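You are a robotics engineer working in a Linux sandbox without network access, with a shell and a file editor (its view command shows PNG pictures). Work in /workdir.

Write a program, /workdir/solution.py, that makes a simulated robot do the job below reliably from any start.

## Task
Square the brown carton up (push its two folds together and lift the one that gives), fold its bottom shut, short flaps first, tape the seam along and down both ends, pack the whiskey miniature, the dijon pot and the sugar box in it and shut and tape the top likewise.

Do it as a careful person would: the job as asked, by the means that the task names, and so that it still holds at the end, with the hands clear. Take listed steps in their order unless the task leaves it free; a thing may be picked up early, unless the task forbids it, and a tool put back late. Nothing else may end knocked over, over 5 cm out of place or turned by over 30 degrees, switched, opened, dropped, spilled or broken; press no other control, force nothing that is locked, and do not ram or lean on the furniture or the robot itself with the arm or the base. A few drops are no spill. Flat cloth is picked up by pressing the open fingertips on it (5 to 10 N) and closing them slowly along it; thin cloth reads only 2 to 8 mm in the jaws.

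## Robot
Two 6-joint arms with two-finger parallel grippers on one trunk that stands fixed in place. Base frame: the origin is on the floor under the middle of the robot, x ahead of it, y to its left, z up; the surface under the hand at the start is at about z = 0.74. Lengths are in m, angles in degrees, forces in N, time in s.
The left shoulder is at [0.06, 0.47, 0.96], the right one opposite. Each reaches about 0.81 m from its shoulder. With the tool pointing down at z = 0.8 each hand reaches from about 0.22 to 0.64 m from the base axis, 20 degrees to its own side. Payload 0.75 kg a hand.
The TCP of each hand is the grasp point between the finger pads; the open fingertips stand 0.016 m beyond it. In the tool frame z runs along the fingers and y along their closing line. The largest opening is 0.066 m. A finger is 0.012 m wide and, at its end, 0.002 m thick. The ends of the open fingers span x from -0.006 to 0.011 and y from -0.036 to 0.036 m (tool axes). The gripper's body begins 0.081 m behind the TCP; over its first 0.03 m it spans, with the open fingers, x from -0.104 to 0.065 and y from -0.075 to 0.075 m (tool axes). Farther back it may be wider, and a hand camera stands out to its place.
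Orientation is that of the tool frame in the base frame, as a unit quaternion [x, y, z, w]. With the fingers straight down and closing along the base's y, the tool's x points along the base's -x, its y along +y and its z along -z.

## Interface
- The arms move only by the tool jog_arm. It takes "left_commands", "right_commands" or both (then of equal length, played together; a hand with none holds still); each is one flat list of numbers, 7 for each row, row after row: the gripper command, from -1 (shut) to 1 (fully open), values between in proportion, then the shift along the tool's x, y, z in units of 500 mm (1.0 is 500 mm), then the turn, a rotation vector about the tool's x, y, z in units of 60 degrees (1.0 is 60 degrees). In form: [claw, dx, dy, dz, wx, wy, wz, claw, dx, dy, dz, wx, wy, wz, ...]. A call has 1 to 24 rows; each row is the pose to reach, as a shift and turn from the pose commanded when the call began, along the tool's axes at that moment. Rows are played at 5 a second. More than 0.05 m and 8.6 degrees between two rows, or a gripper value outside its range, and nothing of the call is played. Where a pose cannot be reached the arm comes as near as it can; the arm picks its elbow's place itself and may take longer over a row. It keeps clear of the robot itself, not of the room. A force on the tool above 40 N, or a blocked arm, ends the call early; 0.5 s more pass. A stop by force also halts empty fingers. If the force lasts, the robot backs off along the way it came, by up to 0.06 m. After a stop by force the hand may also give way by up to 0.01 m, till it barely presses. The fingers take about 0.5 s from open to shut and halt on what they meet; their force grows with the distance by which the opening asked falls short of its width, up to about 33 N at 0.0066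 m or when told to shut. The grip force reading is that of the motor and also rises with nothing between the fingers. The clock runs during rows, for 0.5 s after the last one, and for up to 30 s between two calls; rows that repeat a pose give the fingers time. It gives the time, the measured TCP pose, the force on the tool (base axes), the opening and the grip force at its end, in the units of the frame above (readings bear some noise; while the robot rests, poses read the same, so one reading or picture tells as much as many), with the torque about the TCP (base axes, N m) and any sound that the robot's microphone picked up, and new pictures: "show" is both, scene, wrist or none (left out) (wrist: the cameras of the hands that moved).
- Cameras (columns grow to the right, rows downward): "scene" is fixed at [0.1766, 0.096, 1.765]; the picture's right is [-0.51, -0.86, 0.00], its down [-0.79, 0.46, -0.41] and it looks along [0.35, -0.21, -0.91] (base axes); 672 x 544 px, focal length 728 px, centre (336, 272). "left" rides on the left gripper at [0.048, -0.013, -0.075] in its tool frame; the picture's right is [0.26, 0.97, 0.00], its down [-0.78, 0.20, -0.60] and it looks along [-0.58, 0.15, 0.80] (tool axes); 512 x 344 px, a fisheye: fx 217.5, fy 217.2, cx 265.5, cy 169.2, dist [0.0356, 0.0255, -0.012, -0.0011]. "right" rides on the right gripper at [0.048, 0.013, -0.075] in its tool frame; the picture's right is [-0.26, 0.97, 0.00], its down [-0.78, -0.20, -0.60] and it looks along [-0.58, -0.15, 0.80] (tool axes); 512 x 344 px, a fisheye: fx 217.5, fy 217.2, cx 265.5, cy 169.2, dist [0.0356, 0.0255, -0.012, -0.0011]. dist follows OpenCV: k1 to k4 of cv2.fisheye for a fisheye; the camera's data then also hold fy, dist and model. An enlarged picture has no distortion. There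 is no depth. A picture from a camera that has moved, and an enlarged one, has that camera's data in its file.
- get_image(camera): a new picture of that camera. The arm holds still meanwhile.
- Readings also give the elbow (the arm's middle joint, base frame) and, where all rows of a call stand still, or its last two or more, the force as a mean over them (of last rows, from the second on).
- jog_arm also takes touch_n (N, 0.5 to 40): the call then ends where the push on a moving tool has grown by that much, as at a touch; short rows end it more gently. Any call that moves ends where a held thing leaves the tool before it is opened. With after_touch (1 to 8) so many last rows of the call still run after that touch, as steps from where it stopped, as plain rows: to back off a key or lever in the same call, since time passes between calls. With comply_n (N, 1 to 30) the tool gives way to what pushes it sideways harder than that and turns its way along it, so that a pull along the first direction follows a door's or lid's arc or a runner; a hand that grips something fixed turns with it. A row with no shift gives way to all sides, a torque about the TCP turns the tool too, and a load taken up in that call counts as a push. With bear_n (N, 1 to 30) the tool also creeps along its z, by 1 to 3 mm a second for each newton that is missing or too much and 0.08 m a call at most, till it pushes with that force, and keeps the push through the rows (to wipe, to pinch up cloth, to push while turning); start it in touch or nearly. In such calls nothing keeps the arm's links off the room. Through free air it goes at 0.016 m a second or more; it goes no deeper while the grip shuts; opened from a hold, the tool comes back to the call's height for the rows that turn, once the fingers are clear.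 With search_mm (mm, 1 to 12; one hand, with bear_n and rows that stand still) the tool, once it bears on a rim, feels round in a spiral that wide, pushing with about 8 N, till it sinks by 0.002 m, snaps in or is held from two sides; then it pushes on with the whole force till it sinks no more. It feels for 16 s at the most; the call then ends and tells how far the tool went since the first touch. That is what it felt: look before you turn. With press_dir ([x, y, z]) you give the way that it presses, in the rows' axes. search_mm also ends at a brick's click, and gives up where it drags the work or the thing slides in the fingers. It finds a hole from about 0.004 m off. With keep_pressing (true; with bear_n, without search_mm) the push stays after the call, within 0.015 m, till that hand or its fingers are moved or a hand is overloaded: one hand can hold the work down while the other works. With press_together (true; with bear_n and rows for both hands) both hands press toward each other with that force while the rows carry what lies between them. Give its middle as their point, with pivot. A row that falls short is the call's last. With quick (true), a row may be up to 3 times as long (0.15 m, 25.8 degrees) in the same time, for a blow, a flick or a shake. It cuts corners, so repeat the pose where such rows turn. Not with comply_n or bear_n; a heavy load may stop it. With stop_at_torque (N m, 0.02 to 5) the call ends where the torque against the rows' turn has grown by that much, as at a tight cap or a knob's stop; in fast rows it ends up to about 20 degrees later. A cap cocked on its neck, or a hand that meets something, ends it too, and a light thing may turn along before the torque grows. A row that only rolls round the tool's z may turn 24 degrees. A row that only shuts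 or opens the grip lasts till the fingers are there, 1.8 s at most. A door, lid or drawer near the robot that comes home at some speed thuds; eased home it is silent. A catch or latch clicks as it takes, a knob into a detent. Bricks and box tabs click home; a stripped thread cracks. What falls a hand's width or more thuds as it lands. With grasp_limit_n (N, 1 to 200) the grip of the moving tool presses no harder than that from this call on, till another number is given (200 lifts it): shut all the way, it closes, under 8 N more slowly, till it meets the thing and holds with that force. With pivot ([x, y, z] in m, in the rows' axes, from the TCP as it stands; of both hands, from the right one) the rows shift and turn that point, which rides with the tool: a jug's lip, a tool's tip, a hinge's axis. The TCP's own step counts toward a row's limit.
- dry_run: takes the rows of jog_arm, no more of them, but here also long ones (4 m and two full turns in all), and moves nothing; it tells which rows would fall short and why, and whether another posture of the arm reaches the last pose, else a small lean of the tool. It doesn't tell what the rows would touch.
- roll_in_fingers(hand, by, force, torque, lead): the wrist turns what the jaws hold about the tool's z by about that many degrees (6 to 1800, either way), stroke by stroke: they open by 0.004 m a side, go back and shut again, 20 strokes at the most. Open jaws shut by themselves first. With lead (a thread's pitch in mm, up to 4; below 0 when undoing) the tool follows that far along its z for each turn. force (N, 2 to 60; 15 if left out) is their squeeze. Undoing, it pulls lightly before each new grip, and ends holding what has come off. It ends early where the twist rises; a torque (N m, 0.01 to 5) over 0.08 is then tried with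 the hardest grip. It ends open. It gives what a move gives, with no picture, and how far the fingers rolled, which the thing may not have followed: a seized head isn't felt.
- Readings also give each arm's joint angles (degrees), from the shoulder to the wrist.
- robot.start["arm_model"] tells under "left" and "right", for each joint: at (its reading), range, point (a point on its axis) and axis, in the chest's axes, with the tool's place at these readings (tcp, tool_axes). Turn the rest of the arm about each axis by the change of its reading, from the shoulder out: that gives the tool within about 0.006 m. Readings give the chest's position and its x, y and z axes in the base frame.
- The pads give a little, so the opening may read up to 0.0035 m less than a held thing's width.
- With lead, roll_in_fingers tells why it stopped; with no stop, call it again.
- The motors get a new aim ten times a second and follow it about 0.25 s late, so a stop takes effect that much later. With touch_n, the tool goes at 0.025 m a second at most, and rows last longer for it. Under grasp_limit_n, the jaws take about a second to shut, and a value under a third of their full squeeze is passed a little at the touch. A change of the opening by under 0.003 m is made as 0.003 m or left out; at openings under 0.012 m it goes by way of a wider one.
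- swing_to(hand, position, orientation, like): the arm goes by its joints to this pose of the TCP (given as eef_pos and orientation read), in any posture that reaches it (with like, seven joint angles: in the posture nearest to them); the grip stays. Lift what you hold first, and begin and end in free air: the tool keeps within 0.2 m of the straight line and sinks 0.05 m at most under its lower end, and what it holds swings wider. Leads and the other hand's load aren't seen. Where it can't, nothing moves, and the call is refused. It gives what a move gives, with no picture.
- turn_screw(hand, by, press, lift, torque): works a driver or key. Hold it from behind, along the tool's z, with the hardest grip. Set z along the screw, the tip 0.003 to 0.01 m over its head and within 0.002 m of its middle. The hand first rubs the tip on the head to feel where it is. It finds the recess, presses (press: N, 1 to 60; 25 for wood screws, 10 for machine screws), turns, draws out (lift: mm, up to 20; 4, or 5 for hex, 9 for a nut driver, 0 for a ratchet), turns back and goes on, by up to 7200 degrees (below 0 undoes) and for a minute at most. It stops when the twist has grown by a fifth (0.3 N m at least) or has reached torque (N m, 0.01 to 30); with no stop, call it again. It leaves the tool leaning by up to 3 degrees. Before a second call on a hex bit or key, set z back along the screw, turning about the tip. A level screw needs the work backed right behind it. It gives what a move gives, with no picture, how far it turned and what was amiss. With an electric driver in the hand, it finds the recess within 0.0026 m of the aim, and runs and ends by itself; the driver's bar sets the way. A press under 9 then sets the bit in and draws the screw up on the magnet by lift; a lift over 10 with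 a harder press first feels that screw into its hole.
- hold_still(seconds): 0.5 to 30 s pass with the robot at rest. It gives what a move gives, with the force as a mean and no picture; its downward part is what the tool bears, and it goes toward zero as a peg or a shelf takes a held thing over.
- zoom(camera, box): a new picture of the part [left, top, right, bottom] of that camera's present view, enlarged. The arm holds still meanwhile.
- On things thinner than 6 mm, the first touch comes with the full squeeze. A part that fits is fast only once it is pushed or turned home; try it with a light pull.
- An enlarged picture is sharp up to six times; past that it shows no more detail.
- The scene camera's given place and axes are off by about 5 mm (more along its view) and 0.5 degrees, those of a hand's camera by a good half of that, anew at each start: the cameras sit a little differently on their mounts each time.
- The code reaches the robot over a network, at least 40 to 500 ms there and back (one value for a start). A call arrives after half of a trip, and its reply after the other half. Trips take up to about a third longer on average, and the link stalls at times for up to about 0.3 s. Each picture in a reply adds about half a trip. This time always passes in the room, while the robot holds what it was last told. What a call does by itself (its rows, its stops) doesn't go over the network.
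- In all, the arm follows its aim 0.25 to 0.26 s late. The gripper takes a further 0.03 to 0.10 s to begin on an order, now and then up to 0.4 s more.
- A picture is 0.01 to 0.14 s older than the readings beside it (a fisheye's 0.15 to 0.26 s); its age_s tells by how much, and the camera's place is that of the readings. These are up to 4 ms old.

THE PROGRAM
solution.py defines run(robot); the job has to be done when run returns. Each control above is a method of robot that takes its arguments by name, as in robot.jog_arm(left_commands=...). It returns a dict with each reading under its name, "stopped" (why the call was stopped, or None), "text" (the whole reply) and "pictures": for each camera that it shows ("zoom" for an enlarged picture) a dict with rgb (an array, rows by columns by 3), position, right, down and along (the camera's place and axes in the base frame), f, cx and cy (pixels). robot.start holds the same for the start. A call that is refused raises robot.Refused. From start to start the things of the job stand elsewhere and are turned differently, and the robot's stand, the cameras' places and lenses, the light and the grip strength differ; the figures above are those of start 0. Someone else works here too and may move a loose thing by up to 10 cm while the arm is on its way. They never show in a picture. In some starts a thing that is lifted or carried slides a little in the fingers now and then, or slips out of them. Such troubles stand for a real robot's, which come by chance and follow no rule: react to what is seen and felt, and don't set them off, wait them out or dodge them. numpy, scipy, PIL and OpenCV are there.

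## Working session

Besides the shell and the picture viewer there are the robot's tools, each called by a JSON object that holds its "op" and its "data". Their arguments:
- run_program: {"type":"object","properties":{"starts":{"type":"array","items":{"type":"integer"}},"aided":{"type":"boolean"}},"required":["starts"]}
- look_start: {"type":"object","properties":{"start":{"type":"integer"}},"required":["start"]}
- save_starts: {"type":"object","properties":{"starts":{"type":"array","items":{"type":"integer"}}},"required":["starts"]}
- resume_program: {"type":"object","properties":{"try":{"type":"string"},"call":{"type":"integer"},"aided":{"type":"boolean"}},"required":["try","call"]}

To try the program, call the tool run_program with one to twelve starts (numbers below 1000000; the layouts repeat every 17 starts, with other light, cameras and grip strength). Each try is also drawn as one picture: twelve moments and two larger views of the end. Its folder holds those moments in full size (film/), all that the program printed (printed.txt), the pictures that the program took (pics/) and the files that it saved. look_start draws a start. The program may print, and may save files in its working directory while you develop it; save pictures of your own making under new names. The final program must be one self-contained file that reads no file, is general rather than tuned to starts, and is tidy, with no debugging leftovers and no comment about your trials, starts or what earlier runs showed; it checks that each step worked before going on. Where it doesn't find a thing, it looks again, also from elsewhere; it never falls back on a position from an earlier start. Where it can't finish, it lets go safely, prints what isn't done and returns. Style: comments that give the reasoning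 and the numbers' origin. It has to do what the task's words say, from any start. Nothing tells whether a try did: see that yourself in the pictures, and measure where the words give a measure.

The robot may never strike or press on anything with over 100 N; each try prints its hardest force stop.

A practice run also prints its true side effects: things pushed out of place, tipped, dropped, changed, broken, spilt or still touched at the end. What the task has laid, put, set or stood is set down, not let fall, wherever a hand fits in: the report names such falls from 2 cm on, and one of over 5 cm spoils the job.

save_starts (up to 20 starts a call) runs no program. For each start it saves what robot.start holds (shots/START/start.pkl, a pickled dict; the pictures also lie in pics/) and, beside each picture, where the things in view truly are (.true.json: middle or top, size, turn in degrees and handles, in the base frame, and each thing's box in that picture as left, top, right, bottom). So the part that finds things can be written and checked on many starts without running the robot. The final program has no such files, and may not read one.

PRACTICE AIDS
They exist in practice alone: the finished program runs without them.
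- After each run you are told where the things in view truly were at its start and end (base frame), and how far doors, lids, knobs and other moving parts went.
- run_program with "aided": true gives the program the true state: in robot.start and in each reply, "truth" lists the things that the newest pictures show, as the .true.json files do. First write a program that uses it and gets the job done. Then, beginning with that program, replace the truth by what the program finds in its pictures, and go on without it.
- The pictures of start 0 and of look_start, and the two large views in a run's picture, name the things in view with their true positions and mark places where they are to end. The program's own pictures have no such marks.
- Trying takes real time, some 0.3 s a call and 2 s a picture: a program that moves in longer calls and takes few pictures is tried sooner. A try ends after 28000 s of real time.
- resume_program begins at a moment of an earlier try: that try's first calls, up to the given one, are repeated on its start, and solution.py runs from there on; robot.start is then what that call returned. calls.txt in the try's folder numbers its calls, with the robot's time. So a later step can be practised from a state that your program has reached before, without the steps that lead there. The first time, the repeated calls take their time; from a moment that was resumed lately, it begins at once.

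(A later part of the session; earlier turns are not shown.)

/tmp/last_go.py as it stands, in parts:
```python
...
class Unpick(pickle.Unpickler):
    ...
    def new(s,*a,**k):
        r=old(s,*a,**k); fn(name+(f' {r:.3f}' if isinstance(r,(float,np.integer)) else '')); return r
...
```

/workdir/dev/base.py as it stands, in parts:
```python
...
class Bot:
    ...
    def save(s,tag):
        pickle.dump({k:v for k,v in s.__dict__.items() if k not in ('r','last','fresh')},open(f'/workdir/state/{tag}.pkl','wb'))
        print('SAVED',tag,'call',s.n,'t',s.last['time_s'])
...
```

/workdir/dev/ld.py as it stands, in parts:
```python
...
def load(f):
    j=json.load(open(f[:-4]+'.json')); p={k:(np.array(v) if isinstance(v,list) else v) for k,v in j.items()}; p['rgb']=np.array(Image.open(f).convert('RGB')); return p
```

```bash
cd /workdir; ls runs/140_start205 runs/140_start205/film; python3 -c "
from PIL import Image
print(Image.open('/workdir/runs/140_start205/film.png').size)"; grep -n -i "force on the tool" runs/140_start205/calls.txt | cut -c1-250; head -3 runs/140_start205/calls.txt | cut -c1-200
```

```text
runs/140_start205:
calls.txt
film
film.png
pics
printed.txt
solution.py

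runs/140_start205/film:
00_0s.png
01_95s.png
02_234s.png
03_397s.png
04_556s.png
05_796s.png
06_1014s.png
07_1181s.png
08_1325s.png
09_1481s.png
10_1594s.png
11_1785s.png
(1280, 1000)
1 0.8 s jog_arm
2 5.8 s jog_arm
3 6.6 s jog_arm
```

View /workdir/runs/140_start205/film.png

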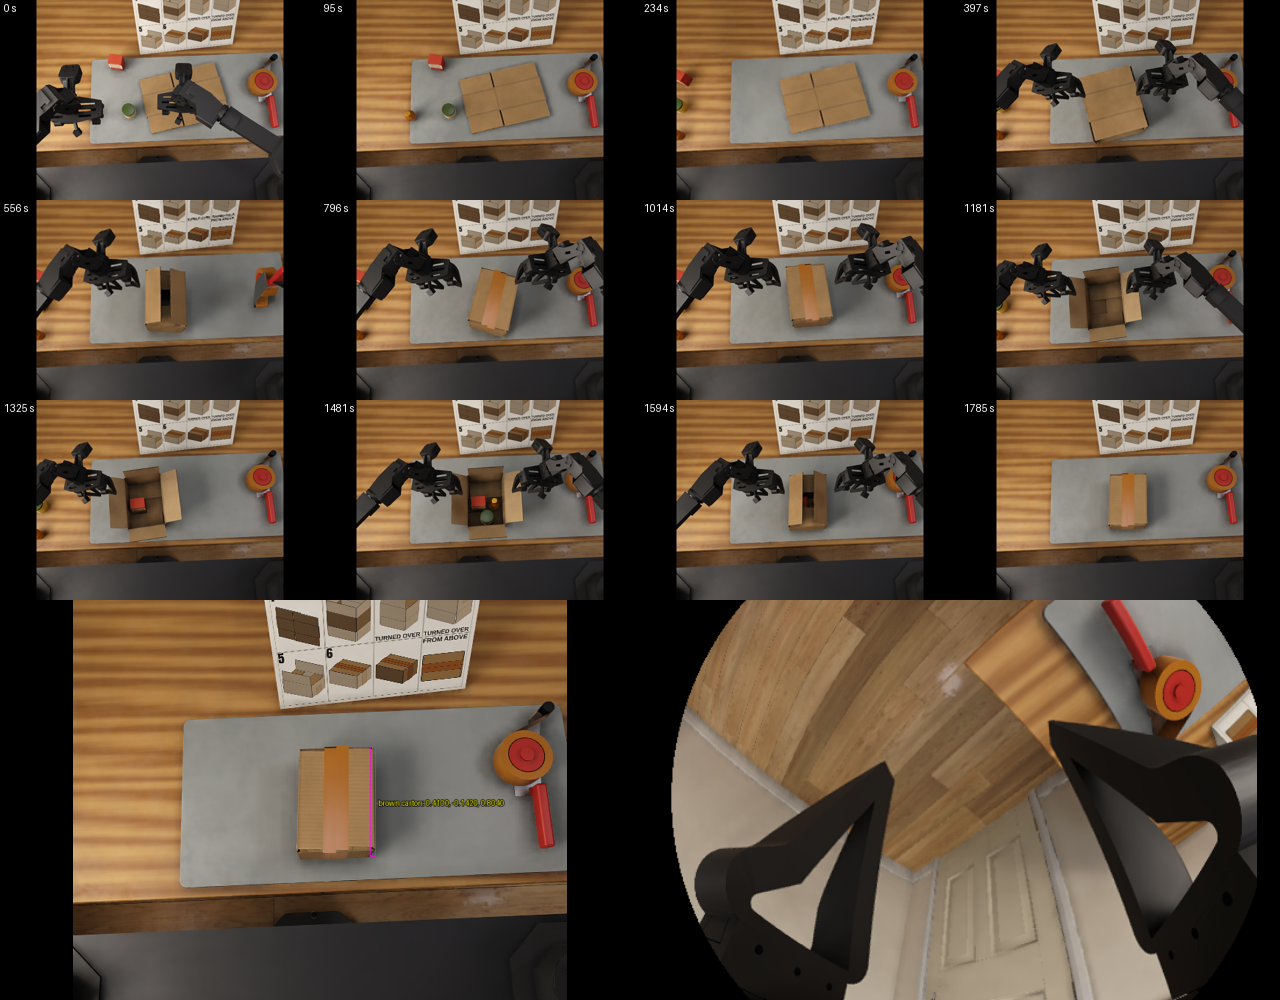

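```bash
cd /workdir && ls runs/140_start205/pics | wc -l; ls runs/140_start205/pics | tail -12; sed -n 440,470p runs/140_start205/calls.txt | tr '\n' ';' | cut -c1-900; cat runs/140_start205/pics/$(ls runs/140_start205/pics | grep json | tail -3 | head -1) | tr -d '\n ' | cut -c1-400; cat mont.py
```

```text
254
961_right.json
961_right.png
962_scene.json
962_scene.png
963_scene.json
963_scene.png
967_right.json
967_right.png
991_left.json
991_left.png
999_left.json
999_left.png
440 754.5 s jog_arm;441 756.8 s jog_arm;442 761.4 s jog_arm;443 765.4 s jog_arm;444 769.5 s jog_arm;445 773.5 s jog_arm;446 775.1 s jog_arm;447 776.3 s jog_arm;448 777.7 s jog_arm;449 779.7 s jog_arm;450 780.7 s jog_arm;451 786.2 s jog_arm;452 787.0 s jog_arm;453 787.8 s jog_arm;454 788.6 s jog_arm;455 794.0 s jog_arm;456 794.9 s jog_arm;457 795.7 s jog_arm;458 795.8 s get_image;459 795.9 s get_image;460 796.1 s get_image;461 798.5 s get_image;462 799.3 s jog_arm;463 804.6 s jog_arm;464 805.4 s jog_arm;465 806.2 s jog_arm;466 807.0 s jog_arm;467 807.8 s jog_arm;468 807.9 s get_image;469 810.2 s jog_arm;470 815.8 s jog_arm;
{"position":[0.3963,-0.4806,1.0598],"right":[0.2008,0.9788,-0.0409],"down":[0.8388,-0.1501,0.5233],"along":[0.5061,-0.1394,-0.8512],"f":217.5,"cx":265.5,"cy":169.2,"fy":217.2,"dist":[0.0356,0.0255,-0.012,-0.0011],"model":"fisheye","age_s":0.228}
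#!/usr/bin/env python3
"""mont.py out cols width files... : montage"""
import sys
from PIL import Image, ImageDraw
import os
out,cols,w=sys.argv[1],int(sys.argv[2]),int(sys.argv[3]); fs=sys.argv[4:]
ims=[Image.open(f).convert('RGB') for f in fs]
ims=[i.resize((w,int(i.height*w/i.width)),Image.LANCZOS) for i in ims]
h=max(i.height for i in ims); rows=(len(ims)+cols-1)//cols
W=Image.new('RGB',(w*cols,h*rows))
for k,(i,f) in enumerate(zip(ims,fs)):
    d=ImageDraw.Draw(i); d.rectangle([0,0,7*len(os.path.basename(f)),12],fill=(0,0,0)); d.text((1,0),os.path.basename(f),fill=(255,255,0))
    W.paste(i,(w*(k%cols),h*(k//cols)))
W.save(out)
```

```bash
cd /workdir && cat > dev/ends.py <<'E'
# ends.py out runs... : per run, near/far tape views (last accepted for bottom and top), goods inside, final scene
import sys,glob,json,os,numpy as np
from PIL import Image,ImageDraw
rows=[]
for d in sys.argv[2:]:
    P=sorted((int(os.path.basename(f).split('_')[0]),f) for f in glob.glob(f'/workdir/runs/{d}/pics/*_right.json'))
    J=[(n,f,json.load(open(f))) for n,f in P]
    far=[i for i,(n,f,j) in enumerate(J) if n>250 and j['along'][0]<-0.05 and j['position'][0]>0.52 and j['position'][1]>-0.3 and j['position'][2]<1.07 and J[i-1][2]['position'][0]<0.3]
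    ns=[J[i][0] for i in far]
    bot=[i for i in far if J[i][2]['position'][2]>0.995]; top=[i for i in far if i not in bot]
    print(d,[(J[i][0],round(J[i][2]['position'][2],2)) for i in far])
    ims=[]
    for g in (bot,top):
        if not g: ims+=[Image.new('RGB',(250,200))]*2; continue
        for k in (g[-1]-1,g[-1]): ims.append(Image.open(J[k][1][:-4]+'png').crop((120,0,420,240)).resize((250,200)))
    f=sorted(glob.glob(f'/workdir/runs/{d}/film/*.png'))[-1]
    ims.append(Image.open(f).convert('RGB').resize((250,200)))
    ImageDraw.Draw(ims[0]).text((2,2),d,fill=(255,255,0)); rows.append(ims)
W=Image.new('RGB',(1250,200*len(rows)))
for r,ims in enumerate(rows):
    for c,im in enumerate(ims): W.paste(im,(250*c,200*r))
W.save(sys.argv[1])
E
python3 dev/ends.py v/a.png 140_start20{0,1,2,3,4,5,6,7}
```

```text
140_start200 [(490, 1.0), (908, 0.93), (1004, 0.93)]
140_start201 [(483, 1.01), (868, 0.94)]
140_start202 [(485, 0.99), (893, 0.92)]
140_start203 [(469, 1.0), (535, 1.0), (636, 1.0), (1012, 0.93), (1109, 0.93)]
140_start204 [(518, 0.99), (934, 0.92)]
140_start205 [(632, 0.99), (1043, 0.92)]
140_start206 [(479, 1.0), (865, 0.93)]
140_start207 [(490, 1.01), (892, 0.94), (988, 0.94)]
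```

View /workdir/v/a.png

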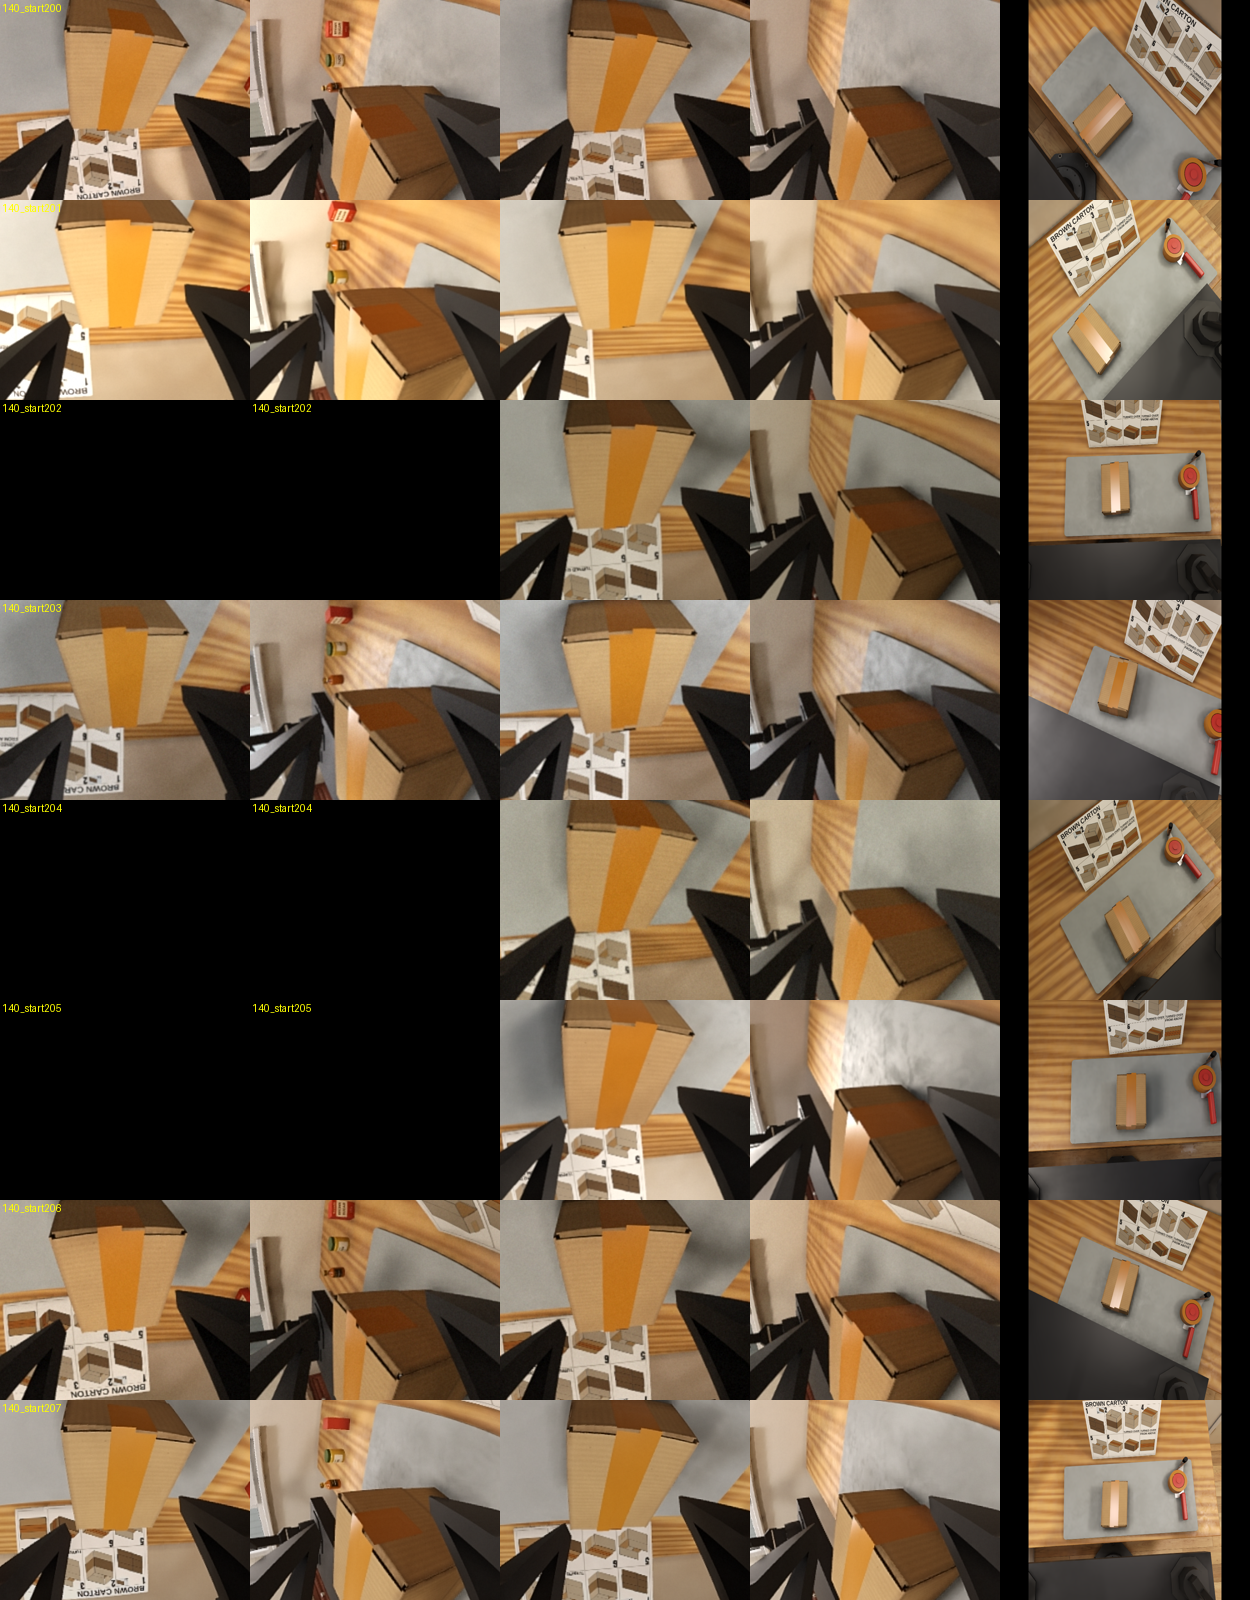

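```bash
cd /workdir && cmp solution.py final_a.py && echo same && cat dev/ends.py && ls runs | tail -12
```

```text
same
# ends.py out runs... : per run, near/far tape views (last accepted for bottom and top), goods inside, final scene
import sys,glob,json,os,numpy as np
from PIL import Image,ImageDraw
rows=[]
for d in sys.argv[2:]:
    P=sorted((int(os.path.basename(f).split('_')[0]),f) for f in glob.glob(f'/workdir/runs/{d}/pics/*_right.json'))
    J=[(n,f,json.load(open(f))) for n,f in P]
    far=[i for i,(n,f,j) in enumerate(J) if n>250 and j['along'][0]<-0.05 and j['position'][0]>0.52 and j['position'][1]>-0.3 and j['position'][2]<1.07 and J[i-1][2]['position'][0]<0.3]
    ns=[J[i][0] for i in far]
    bot=[i for i in far if J[i][2]['position'][2]>0.995]; top=[i for i in far if i not in bot]
    print(d,[(J[i][0],round(J[i][2]['position'][2],2)) for i in far])
    ims=[]
    for g in (bot,top):
        if not g: ims+=[Image.new('RGB',(250,200))]*2; continue
        for k in (g[-1]-1,g[-1]): ims.append(Image.open(J[k][1][:-4]+'png').crop((120,0,420,240)).resize((250,200)))
    f=sorted(glob.glob(f'/workdir/runs/{d}/film/*.png'))[-1]
    ims.append(Image.open(f).convert('RGB').resize((250,200)))
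    ImageDraw.Draw(ims[0]).text((2,2),d,fill=(255,255,0)); rows.append(ims)
W=Image.new('RGB',(1250,200*len(rows)))
for r,ims in enumerate(rows):
    for c,im in enumerate(ims): W.paste(im,(250*c,200*r))
W.save(sys.argv[1])
136_start125
137_start125
138_start125
139_start125
140_start200
140_start201
140_start202
140_start203
140_start204
140_start205
140_start206
140_start207
```

{"op": "run_program", "data": {"starts": [208,209,210,211,212,213,214,215,216]}}

```text
start 208: the program ran to its end; ended at 1689 s after 834 calls; force stops 0; side effects: none; picture: runs/141_start208/film.png
truly, at the start (base frame, m): brown carton middle [0.43, -0.07, 0.754], turned -88.0 degrees; whiskey miniature middle [0.306, 0.244, 0.792], turned 132.0 degrees; brown carton inside top [0.385, -0.072, 0.825], turned -88.0 degrees; dijon pot middle [0.391, 0.164, 0.785], turned -27.0 degrees; sugar box middle [0.478, 0.257, 0.791], turned -148.0 degrees; brown carton front bottom flap middle [0.343, -0.073, 0.754], turned to 0.0 degrees (shut 90.0, open 0.0); brown carton back bottom flap middle [0.348, -0.213, 0.763], turned to 0.0 degrees (shut 90.0, open 0.0); brown carton left bottom flap middle [0.346, -0.043, 0.76], turned to 0.0 degrees (shut 90.0, open 0.0); grey packing board middle [0.397, -0.115, 0.746], turned -90.0 degrees; brown carton left wall middle [0.429, -0.04, 0.76], turned to 2.0 degrees (shut 90.0, open 0.0); brown carton back wall middle [0.435, -0.21, 0.763], turned to 178.0 degrees (shut 90.0, open 0.0); brown carton left top flap middle [0.511, -0.037, 0.76], turned to 0.0 degrees (shut 90.0, open 0.0); brown carton front top flap middle [0.516, -0.067, 0.754], turned to 0.0 degrees (shut 90.0, open 0.0); brown carton back top flap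 middle [0.521, -0.207, 0.763], turned to 0.0 degrees (shut 90.0, open 0.0); red tape gun middle [0.396, -0.43, 0.781], turned 0.0 degrees; carton leaflet middle [0.726, -0.091, 0.873], turned -96.0 degrees
truly, at the end (base frame, m): brown carton middle [0.406, -0.143, 0.804], turned 178.0 degrees
truly, parts that move: brown carton front bottom flap turns from 90 (shut) to 0 (open) degrees: 0 at the start, -0.2 to 90.4 on the way, 90 at the end; brown carton back bottom flap turns from 90 (shut) to 0 (open) degrees: 0 at the start, 0 to 90.4 on the way, 90 at the end; brown carton left bottom flap turns from 90 (shut) to 0 (open) degrees: 0 at the start, 0 to 159 on the way, 89.7 at the end; brown carton left wall turns from 90 (shut) to 0 (open) degrees: 2 at the start, 2 to 135 on the way, 87.4 at the end; brown carton back wall turns from 90 (shut) to 0 (open) degrees: 178 at the start, 45 to 178 on the way, 92.6 at the end; brown carton left top flap turns from 90 (shut) to 0 (open) degrees: 0 at the start, -0.3 to 162 on the way, 92.3 at the end; brown carton front top flap turns from 90 (shut) to 0 (open) degrees: 0 at the start, -110.2 to 90.4 on the way, 90.2 at the end; brown carton back top flap turns from 90 (shut) to 0 (open) degrees: 0 at the start, -109.8 to 90.4 on the way, 90.2 at the end
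The carton is packed and taped at both ends.

start 209: the program ran to its end; ended at 1470 s after 830 calls; force stops 0; side effects: none; picture: runs/141_start209/film.png
truly, at the start (base frame, m): whiskey miniature middle [0.428, 0.197, 0.792], turned 85.0 degrees; brown carton inside top [0.428, -0.029, 0.825], turned -90.0 degrees; dijon pot middle [0.527, 0.25, 0.785], turned -83.0 degrees; sugar box middle [0.621, 0.118, 0.791], turned 100.0 degrees; brown carton back bottom flap middle [0.385, -0.169, 0.763], turned to 0.0 degrees (shut 90.0, open 0.0); brown carton front bottom flap middle [0.386, -0.029, 0.754], turned to 0.0 degrees (shut 90.0, open 0.0); brown carton left bottom flap middle [0.39, 0.001, 0.76], turned to 0.0 degrees (shut 90.0, open 0.0); brown carton back wall middle [0.472, -0.169, 0.763], turned to 178.0 degrees (shut 90.0, open 0.0); brown carton left wall middle [0.472, 0.001, 0.76], turned to 2.0 degrees (shut 90.0, open 0.0); grey packing board middle [0.497, -0.1, 0.746], turned -90.0 degrees; brown carton back top flap middle [0.558, -0.17, 0.763], turned to 0.0 degrees (shut 90.0, open 0.0); brown carton front top flap middle [0.559, -0.03, 0.754], turned to 0.0 degrees (shut 90.0, open 0.0); brown carton left top flap middle [0.555, 0.0, 0.76], turned to 0.0 degrees (shut 90.0, open 0.0); red tape gun middle [0.494, -0.414, 0.781], turned 0.0 degrees
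truly, at the end (base frame, m): brown carton middle [0.411, -0.137, 0.804], turned 177.0 degrees
truly, parts that move: brown carton back bottom flap turns from 90 (shut) to 0 (open) degrees: 0 at the start, 0 to 90.4 on the way, 90 at the end; brown carton front bottom flap turns from 90 (shut) to 0 (open) degrees: 0 at the start, -0.2 to 90.4 on the way, 90 at the end; brown carton left bottom flap turns from 90 (shut) to 0 (open) degrees: 0 at the start, 0 to 159.9 on the way, 89.7 at the end; brown carton back wall turns from 90 (shut) to 0 (open) degrees: 178 at the start, 45 to 178 on the way, 92.6 at the end; brown carton left wall turns from 90 (shut) to 0 (open) degrees: 2 at the start, 2 to 135 on the way, 87.4 at the end; brown carton back top flap turns from 90 (shut) to 0 (open) degrees: 0 at the start, -108.6 to 90.4 on the way, 90.2 at the end; brown carton front top flap turns from 90 (shut) to 0 (open) degrees: 0 at the start, -109.1 to 90.4 on the way, 90.2 at the end; brown carton left top flap turns from 90 (shut) to 0 (open) degrees: 0 at the start, -0.2 to 163 on the way, 91.9 at the end
The carton is packed and taped at both ends.

start 210: the program ran to its end; ended at 1784 s after 988 calls; force stops 0; side effects: none; picture: runs/141_start210/film.png
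truly, at the start (base frame, m): brown carton middle [0.403, -0.232, 0.754], turned -91.0 degrees; whiskey miniature middle [0.273, -0.007, 0.792], turned -127.0 degrees; brown carton inside top [0.358, -0.231, 0.825], turned -91.0 degrees; dijon pot middle [0.397, 0.154, 0.785], turned 68.0 degrees; sugar box middle [0.425, -0.04, 0.791], turned 97.0 degrees; brown carton back wall middle [0.4, -0.372, 0.763], turned to 178.0 degrees (shut 90.0, open 0.0); brown carton back top flap middle [0.487, -0.373, 0.763], turned to 0.0 degrees (shut 90.0, open 0.0); brown carton back bottom flap middle [0.314, -0.37, 0.763], turned to 0.0 degrees (shut 90.0, open 0.0); brown carton left bottom flap middle [0.321, -0.2, 0.76], turned to 0.0 degrees (shut 90.0, open 0.0); brown carton left wall middle [0.403, -0.202, 0.76], turned to 2.0 degrees (shut 90.0, open 0.0); red tape gun middle [0.346, -0.553, 0.781], turned -1.0 degrees; carton leaflet middle [0.657, -0.265, 0.873], turned -90.0 degrees; brown carton left top flap middle [0.486, -0.203, 0.76], turned to 0.0 degrees (shut 90.0, open 0.0); brown carton front bottom flap middle [0.316, -0.23, 0.754], turned to 0.0 degrees (shut 90.0, open 0.0); brown carton front top flap middle [0.489, -0.233, 0.754], turned to 0.0 degrees (shut 90.0, open 0.0); grey packing board middle [0.352, -0.238, 0.746], turned -91.0 degrees
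truly, at the end (base frame, m): brown carton middle [0.4, -0.148, 0.804], turned 176.0 degrees; red tape gun middle [0.368, -0.547, 0.781], turned -1.0 degrees
truly, parts that move: brown carton back wall turns from 90 (shut) to 0 (open) degrees: 178 at the start, 45 to 178 on the way, 92.6 at the end; brown carton back top flap turns from 90 (shut) to 0 (open) degrees: 0 at the start, -108.6 to 90.4 on the way, 90.2 at the end; brown carton back bottom flap turns from 90 (shut) to 0 (open) degrees: 0 at the start, 0 to 90.4 on the way, 90 at the end; brown carton left bottom flap turns from 90 (shut) to 0 (open) degrees: 0 at the start, 0 to 164.6 on the way, 89.9 at the end; brown carton left wall turns from 90 (shut) to 0 (open) degrees: 2 at the start, 2 to 135 on the way, 87.4 at the end; brown carton left top flap turns from 90 (shut) to 0 (open) degrees: 0 at the start, -0.1 to 162.4 on the way, 96.3 at the end; brown carton front bottom flap turns from 90 (shut) to 0 (open) degrees: 0 at the start, -1 to 90.4 on the way, 90 at the end; brown carton front top flap turns from 90 (shut) to 0 (open) degrees: 0 at the start, -111.2 to 90.5 on the way, 90.2 at the end
The carton is packed and taped at both ends.

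start 211: the program ran to its end; ended at 1581 s after 1012 calls; force stops 0; side effects: none; picture: runs/141_start211/film.png
truly, at the start (base frame, m): brown carton middle [0.372, -0.195, 0.754], turned -90.0 degrees; whiskey miniature middle [0.413, 0.083, 0.792], turned -80.0 degrees; brown carton inside top [0.327, -0.195, 0.825], turned -90.0 degrees; dijon pot middle [0.268, 0.078, 0.785], turned -80.0 degrees; sugar box middle [0.512, 0.064, 0.791], turned 2.0 degrees; brown carton left wall middle [0.372, -0.165, 0.76], turned to 2.0 degrees (shut 90.0, open 0.0); brown carton left bottom flap middle [0.29, -0.165, 0.76], turned to 0.0 degrees (shut 90.0, open 0.0); brown carton front bottom flap middle [0.286, -0.195, 0.754], turned to 0.0 degrees (shut 90.0, open 0.0); brown carton back wall middle [0.372, -0.335, 0.763], turned to 178.0 degrees (shut 90.0, open 0.0); brown carton back bottom flap middle [0.286, -0.335, 0.763], turned to 0.0 degrees (shut 90.0, open 0.0); grey packing board middle [0.397, -0.265, 0.746], turned -90.0 degrees; brown carton left top flap middle [0.455, -0.165, 0.76], turned to 0.0 degrees (shut 90.0, open 0.0); brown carton front top flap middle [0.458, -0.195, 0.754], turned to 0.0 degrees (shut 90.0, open 0.0); brown carton back top flap middle [0.458, -0.335, 0.763], turned to 0.0 degrees (shut 90.0, open 0.0); carton leaflet middle [0.724, -0.23, 0.873], turned -89.0 degrees; red tape gun middle [0.396, -0.58, 0.781], turned 0.0 degrees
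truly, at the end (base frame, m): brown carton middle [0.412, -0.141, 0.804], turned 179.0 degrees; red tape gun middle [0.395, -0.411, 0.801], turned -175.0 degrees
truly, parts that move: brown carton left wall turns from 90 (shut) to 0 (open) degrees: 2 at the start, 2 to 135 on the way, 87.4 at the end; brown carton left bottom flap turns from 90 (shut) to 0 (open) degrees: 0 at the start, 0 to 164.4 on the way, 89.7 at the end; brown carton front bottom flap turns from 90 (shut) to 0 (open) degrees: 0 at the start, -0.4 to 90.4 on the way, 90 at the end; brown carton back wall turns from 90 (shut) to 0 (open) degrees: 178 at the start, 45 to 178 on the way, 92.6 at the end; brown carton back bottom flap turns from 90 (shut) to 0 (open) degrees: 0 at the start, 0 to 90.4 on the way, 90 at the end; brown carton left top flap turns from 90 (shut) to 0 (open) degrees: 0 at the start, -0.2 to 166.8 on the way, 92.7 at the end; brown carton front top flap turns from 90 (shut) to 0 (open) degrees: 0 at the start, -109.5 to 90.4 on the way, 90.3 at the end; brown carton back top flap turns from 90 (shut) to 0 (open) degrees: 0 at the start, -107.6 to 90.4 on the way, 90.3 at the end
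Picking it up again: the tape gun slipped out of the fingers.
Trouble with taping the top: the tape gun is not to be found.
Trouble with taping the top: the tape gun is not to be found.
Trouble with taping the top: the tape gun is not to be found.
Not done: taping the top; leaving the tape gun in its place; taking the hands clear.

start 212: the program ran to its end; ended at 1673 s after 866 calls; force stops 0; side effects: none; picture: runs/141_start212/film.png
truly, at the start (base frame, m): brown carton middle [0.322, -0.195, 0.754], turned -90.0 degrees; whiskey miniature middle [0.347, -0.01, 0.792], turned 143.0 degrees; brown carton inside top [0.277, -0.195, 0.825], turned -90.0 degrees; dijon pot middle [0.386, 0.108, 0.785], turned 104.0 degrees; sugar box middle [0.504, -0.025, 0.791], turned -15.0 degrees; brown carton back top flap middle [0.408, -0.335, 0.763], turned to 0.0 degrees (shut 90.0, open 0.0); brown carton back wall middle [0.322, -0.335, 0.763], turned to 178.0 degrees (shut 90.0, open 0.0); brown carton left wall middle [0.322, -0.165, 0.76], turned to 2.0 degrees (shut 90.0, open 0.0); grey packing board middle [0.347, -0.265, 0.746], turned -90.0 degrees; brown carton left bottom flap middle [0.24, -0.165, 0.76], turned to 0.0 degrees (shut 90.0, open 0.0); brown carton back bottom flap middle [0.236, -0.335, 0.763], turned to 0.0 degrees (shut 90.0, open 0.0); brown carton front top flap middle [0.408, -0.195, 0.754], turned to 0.0 degrees (shut 90.0, open 0.0); brown carton left top flap middle [0.404, -0.165, 0.76], turned to 0.0 degrees (shut 90.0, open 0.0); brown carton front bottom flap middle [0.236, -0.195, 0.754], turned to 0.0 degrees (shut 90.0, open 0.0); carton leaflet middle [0.66, -0.251, 0.873], turned -90.0 degrees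; red tape gun middle [0.346, -0.58, 0.781], turned 0.0 degrees
truly, at the end (base frame, m): brown carton middle [0.384, -0.13, 0.804], turned -174.0 degrees; red tape gun middle [0.362, -0.573, 0.781], turned 0.0 degrees
truly, parts that move: brown carton back top flap turns from 90 (shut) to 0 (open) degrees: 0 at the start, -109.6 to 90.4 on the way, 90.2 at the end; brown carton back wall turns from 90 (shut) to 0 (open) degrees: 178 at the start, 45 to 178 on the way, 92.6 at the end; brown carton left wall turns from 90 (shut) to 0 (open) degrees: 2 at the start, 2 to 135 on the way, 87.4 at the end; brown carton left bottom flap turns from 90 (shut) to 0 (open) degrees: 0 at the start, 0 to 160.7 on the way, 89.7 at the end; brown carton back bottom flap turns from 90 (shut) to 0 (open) degrees: 0 at the start, 0 to 90.4 on the way, 90 at the end; brown carton front top flap turns from 90 (shut) to 0 (open) degrees: 0 at the start, -112.5 to 90.4 on the way, 90.2 at the end; brown carton left top flap turns from 90 (shut) to 0 (open) degrees: 0 at the start, -0.2 to 162 on the way, 91.9 at the end; brown carton front bottom flap turns from 90 (shut) to 0 (open) degrees: 0 at the start, -0.3 to 90.4 on the way, 90 at the end
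The carton is packed and taped at both ends.

start 213: the program ran to its end; ended at 1668 s after 830 calls; force stops 0; side effects: none; picture: runs/141_start213/film.png
truly, at the start (base frame, m): brown carton middle [0.428, -0.157, 0.754], turned -90.0 degrees; whiskey miniature middle [0.345, 0.157, 0.792], turned 141.0 degrees; brown carton inside top [0.383, -0.157, 0.825], turned -90.0 degrees; dijon pot middle [0.476, 0.256, 0.766], turned -2.0 degrees; sugar box middle [0.598, 0.102, 0.791], turned 97.0 degrees; brown carton left bottom flap middle [0.346, -0.127, 0.76], turned to 0.0 degrees (shut 90.0, open 0.0); brown carton front bottom flap middle [0.342, -0.157, 0.754], turned to 0.0 degrees (shut 90.0, open 0.0); brown carton back bottom flap middle [0.342, -0.297, 0.763], turned to 0.0 degrees (shut 90.0, open 0.0); brown carton left wall middle [0.428, -0.127, 0.76], turned to 2.0 degrees (shut 90.0, open 0.0); brown carton back wall middle [0.428, -0.297, 0.763], turned to 178.0 degrees (shut 90.0, open 0.0); grey packing board middle [0.453, -0.227, 0.746], turned -90.0 degrees; brown carton left top flap middle [0.511, -0.127, 0.76], turned to 0.0 degrees (shut 90.0, open 0.0); brown carton front top flap middle [0.514, -0.157, 0.754], turned to 0.0 degrees (shut 90.0, open 0.0); brown carton back top flap middle [0.514, -0.297, 0.763], turned to 0.0 degrees (shut 90.0, open 0.0)
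truly, at the end (base frame, m): brown carton middle [0.409, -0.141, 0.804], turned 177.0 degrees
truly, parts that move: brown carton left bottom flap turns from 90 (shut) to 0 (open) degrees: 0 at the start, 0 to 158.2 on the way, 89.7 at the end; brown carton front bottom flap turns from 90 (shut) to 0 (open) degrees: 0 at the start, -0.6 to 90.4 on the way, 90 at the end; brown carton back bottom flap turns from 90 (shut) to 0 (open) degrees: 0 at the start, 0 to 90.4 on the way, 90 at the end; brown carton left wall turns from 90 (shut) to 0 (open) degrees: 2 at the start, 2 to 135 on the way, 87.4 at the end; brown carton back wall turns from 90 (shut) to 0 (open) degrees: 178 at the start, 45 to 178 on the way, 92.6 at the end; brown carton left top flap turns from 90 (shut) to 0 (open) degrees: 0 at the start, -0.1 to 164.9 on the way, 95.9 at the end; brown carton front top flap turns from 90 (shut) to 0 (open) degrees: 0 at the start, -108.4 to 90.5 on the way, 88.6 at the end; brown carton back top flap turns from 90 (shut) to 0 (open) degrees: 0 at the start, -107.6 to 90.4 on the way, 90.2 at the end
The carton is packed and taped at both ends.

start 214: the program ran to its end; ended at 1414 s after 787 calls; force stops 0; side effects: none; picture: runs/141_start214/film.png
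truly, at the start (base frame, m): brown carton middle [0.472, -0.09, 0.754], turned -87.0 degrees; whiskey miniature middle [0.51, 0.194, 0.792], turned 76.0 degrees; brown carton inside top [0.428, -0.093, 0.825], turned -87.0 degrees; dijon pot middle [0.492, 0.11, 0.785], turned -112.0 degrees; sugar box middle [0.616, 0.108, 0.791], turned -108.0 degrees; brown carton back bottom flap middle [0.394, -0.235, 0.763], turned to 0.0 degrees (shut 90.0, open 0.0); brown carton front bottom flap middle [0.386, -0.096, 0.754], turned to 0.0 degrees (shut 90.0, open 0.0); brown carton left bottom flap middle [0.388, -0.065, 0.76], turned to 0.0 degrees (shut 90.0, open 0.0); brown carton back wall middle [0.481, -0.23, 0.763], turned to 178.0 degrees (shut 90.0, open 0.0); grey packing board middle [0.452, -0.224, 0.746], turned -91.0 degrees; brown carton left wall middle [0.47, -0.06, 0.76], turned to 2.0 degrees (shut 90.0, open 0.0); brown carton back top flap middle [0.567, -0.225, 0.763], turned to 0.0 degrees (shut 90.0, open 0.0); brown carton left top flap middle [0.553, -0.055, 0.76], turned to 0.0 degrees (shut 90.0, open 0.0); brown carton front top flap middle [0.558, -0.085, 0.754], turned to 0.0 degrees (shut 90.0, open 0.0)
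truly, at the end (base frame, m): brown carton middle [0.407, -0.138, 0.804], turned 178.0 degrees; red tape gun middle [0.468, -0.533, 0.781], turned -1.0 degrees
truly, parts that move: brown carton back bottom flap turns from 90 (shut) to 0 (open) degrees: 0 at the start, 0 to 90.4 on the way, 90 at the end; brown carton front bottom flap turns from 90 (shut) to 0 (open) degrees: 0 at the start, -0.1 to 90.4 on the way, 90 at the end; brown carton left bottom flap turns from 90 (shut) to 0 (open) degrees: 0 at the start, 0 to 158.4 on the way, 89.7 at the end; brown carton back wall turns from 90 (shut) to 0 (open) degrees: 178 at the start, 45 to 178 on the way, 92.6 at the end; brown carton left wall turns from 90 (shut) to 0 (open) degrees: 2 at the start, 2 to 135 on the way, 87.4 at the end; brown carton back top flap turns from 90 (shut) to 0 (open) degrees: 0 at the start, -106.7 to 90.4 on the way, 90.2 at the end; brown carton left top flap turns from 90 (shut) to 0 (open) degrees: 0 at the start, -0.1 to 165.6 on the way, 90.1 at the end; brown carton front top flap turns from 90 (shut) to 0 (open) degrees: 0 at the start, -108.6 to 90.4 on the way, 90.2 at the end
The carton is packed and taped at both ends.

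start 215: the program ran to its end; ended at 1407 s after 819 calls; force stops 0; side effects: none; picture: runs/141_start215/film.png
truly, at the start (base frame, m): brown carton middle [0.326, -0.14, 0.754], turned -90.0 degrees; whiskey miniature middle [0.27, 0.003, 0.792], turned -73.0 degrees; brown carton inside top [0.281, -0.139, 0.825], turned -90.0 degrees; dijon pot middle [0.251, 0.136, 0.785], turned 12.0 degrees; sugar box middle [0.518, 0.074, 0.791], turned 6.0 degrees; brown carton left wall middle [0.326, -0.109, 0.76], turned to 2.0 degrees (shut 90.0, open 0.0); brown carton left bottom flap middle [0.243, -0.109, 0.76], turned to 0.0 degrees (shut 90.0, open 0.0); brown carton left top flap middle [0.408, -0.11, 0.76], turned to 0.0 degrees (shut 90.0, open 0.0); brown carton front bottom flap middle [0.239, -0.139, 0.754], turned to 0.0 degrees (shut 90.0, open 0.0); brown carton back wall middle [0.325, -0.279, 0.763], turned to 178.0 degrees (shut 90.0, open 0.0); brown carton back bottom flap middle [0.239, -0.279, 0.763], turned to 0.0 degrees (shut 90.0, open 0.0); grey packing board middle [0.35, -0.21, 0.746], turned -90.0 degrees; brown carton back top flap middle [0.412, -0.28, 0.763], turned to 0.0 degrees (shut 90.0, open 0.0); brown carton front top flap middle [0.412, -0.14, 0.754], turned to 0.0 degrees (shut 90.0, open 0.0)
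truly, at the end (base frame, m): brown carton middle [0.376, -0.124, 0.804], turned -175.0 degrees; red tape gun middle [0.366, -0.522, 0.781], turned 0.0 degrees
truly, parts that move: brown carton left wall turns from 90 (shut) to 0 (open) degrees: 2 at the start, 2 to 135 on the way, 87.3 at the end; brown carton left bottom flap turns from 90 (shut) to 0 (open) degrees: 0 at the start, 0 to 154.7 on the way, 89.7 at the end; brown carton left top flap turns from 90 (shut) to 0 (open) degrees: 0 at the start, 0 to 160.7 on the way, 89.9 at the end; brown carton front bottom flap turns from 90 (shut) to 0 (open) degrees: 0 at the start, -0.5 to 90.4 on the way, 90 at the end; brown carton back wall turns from 90 (shut) to 0 (open) degrees: 178 at the start, 45 to 178 on the way, 92.7 at the end; brown carton back bottom flap turns from 90 (shut) to 0 (open) degrees: 0 at the start, 0 to 90.4 on the way, 90 at the end; brown carton back top flap turns from 90 (shut) to 0 (open) degrees: 0 at the start, -106 to 90.4 on the way, 90.2 at the end; brown carton front top flap turns from 90 (shut) to 0 (open) degrees: 0 at the start, -110.5 to 90.4 on the way, 90.2 at the end
The carton is packed and taped at both ends.

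start 216: the program ran to its end; ended at 1799 s after 836 calls; force stops 0; side effects: none; picture: runs/141_start216/film.png
truly, at the start (base frame, m): whiskey miniature middle [0.542, 0.191, 0.792], turned -36.0 degrees; brown carton inside top [0.427, -0.145, 0.825], turned -90.0 degrees; dijon pot middle [0.492, -0.005, 0.785], turned 104.0 degrees; sugar box middle [0.574, 0.012, 0.791], turned 95.0 degrees; brown carton left bottom flap middle [0.39, -0.115, 0.76], turned to 0.0 degrees (shut 90.0, open 0.0); brown carton left wall middle [0.472, -0.115, 0.76], turned to 2.0 degrees (shut 90.0, open 0.0); brown carton front bottom flap middle [0.386, -0.145, 0.754], turned to 0.0 degrees (shut 90.0, open 0.0); brown carton back bottom flap middle [0.386, -0.285, 0.763], turned to 0.0 degrees (shut 90.0, open 0.0); brown carton left top flap middle [0.554, -0.115, 0.76], turned to 0.0 degrees (shut 90.0, open 0.0); brown carton back wall middle [0.472, -0.285, 0.763], turned to 178.0 degrees (shut 90.0, open 0.0); brown carton front top flap middle [0.558, -0.145, 0.754], turned to 0.0 degrees (shut 90.0, open 0.0); grey packing board middle [0.497, -0.215, 0.746], turned -90.0 degrees; brown carton back top flap middle [0.558, -0.285, 0.763], turned to 0.0 degrees (shut 90.0, open 0.0)
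truly, at the end (base frame, m): brown carton middle [0.422, -0.141, 0.804], turned 176.0 degrees
truly, parts that move: brown carton left bottom flap turns from 90 (shut) to 0 (open) degrees: 0 at the start, 0 to 159.4 on the way, 89.7 at the end; brown carton left wall turns from 90 (shut) to 0 (open) degrees: 2 at the start, 2 to 135 on the way, 87.4 at the end; brown carton front bottom flap turns from 90 (shut) to 0 (open) degrees: 0 at the start, 0 to 90.4 on the way, 90 at the end; brown carton back bottom flap turns from 90 (shut) to 0 (open) degrees: 0 at the start, 0 to 90.4 on the way, 90 at the end; brown carton left top flap turns from 90 (shut) to 0 (open) degrees: 0 at the start, -0.3 to 161.9 on the way, 92.8 at the end; brown carton back wall turns from 90 (shut) to 0 (open) degrees: 178 at the start, 45 to 178 on the way, 92.6 at the end; brown carton front top flap turns from 90 (shut) to 0 (open) degrees: 0 at the start, -108.4 to 90.4 on the way, 90.2 at the end; brown carton back top flap turns from 90 (shut) to 0 (open) degrees: 0 at the start, -107.9 to 90.4 on the way, 90.2 at the end
The carton is packed and taped at both ends.
```

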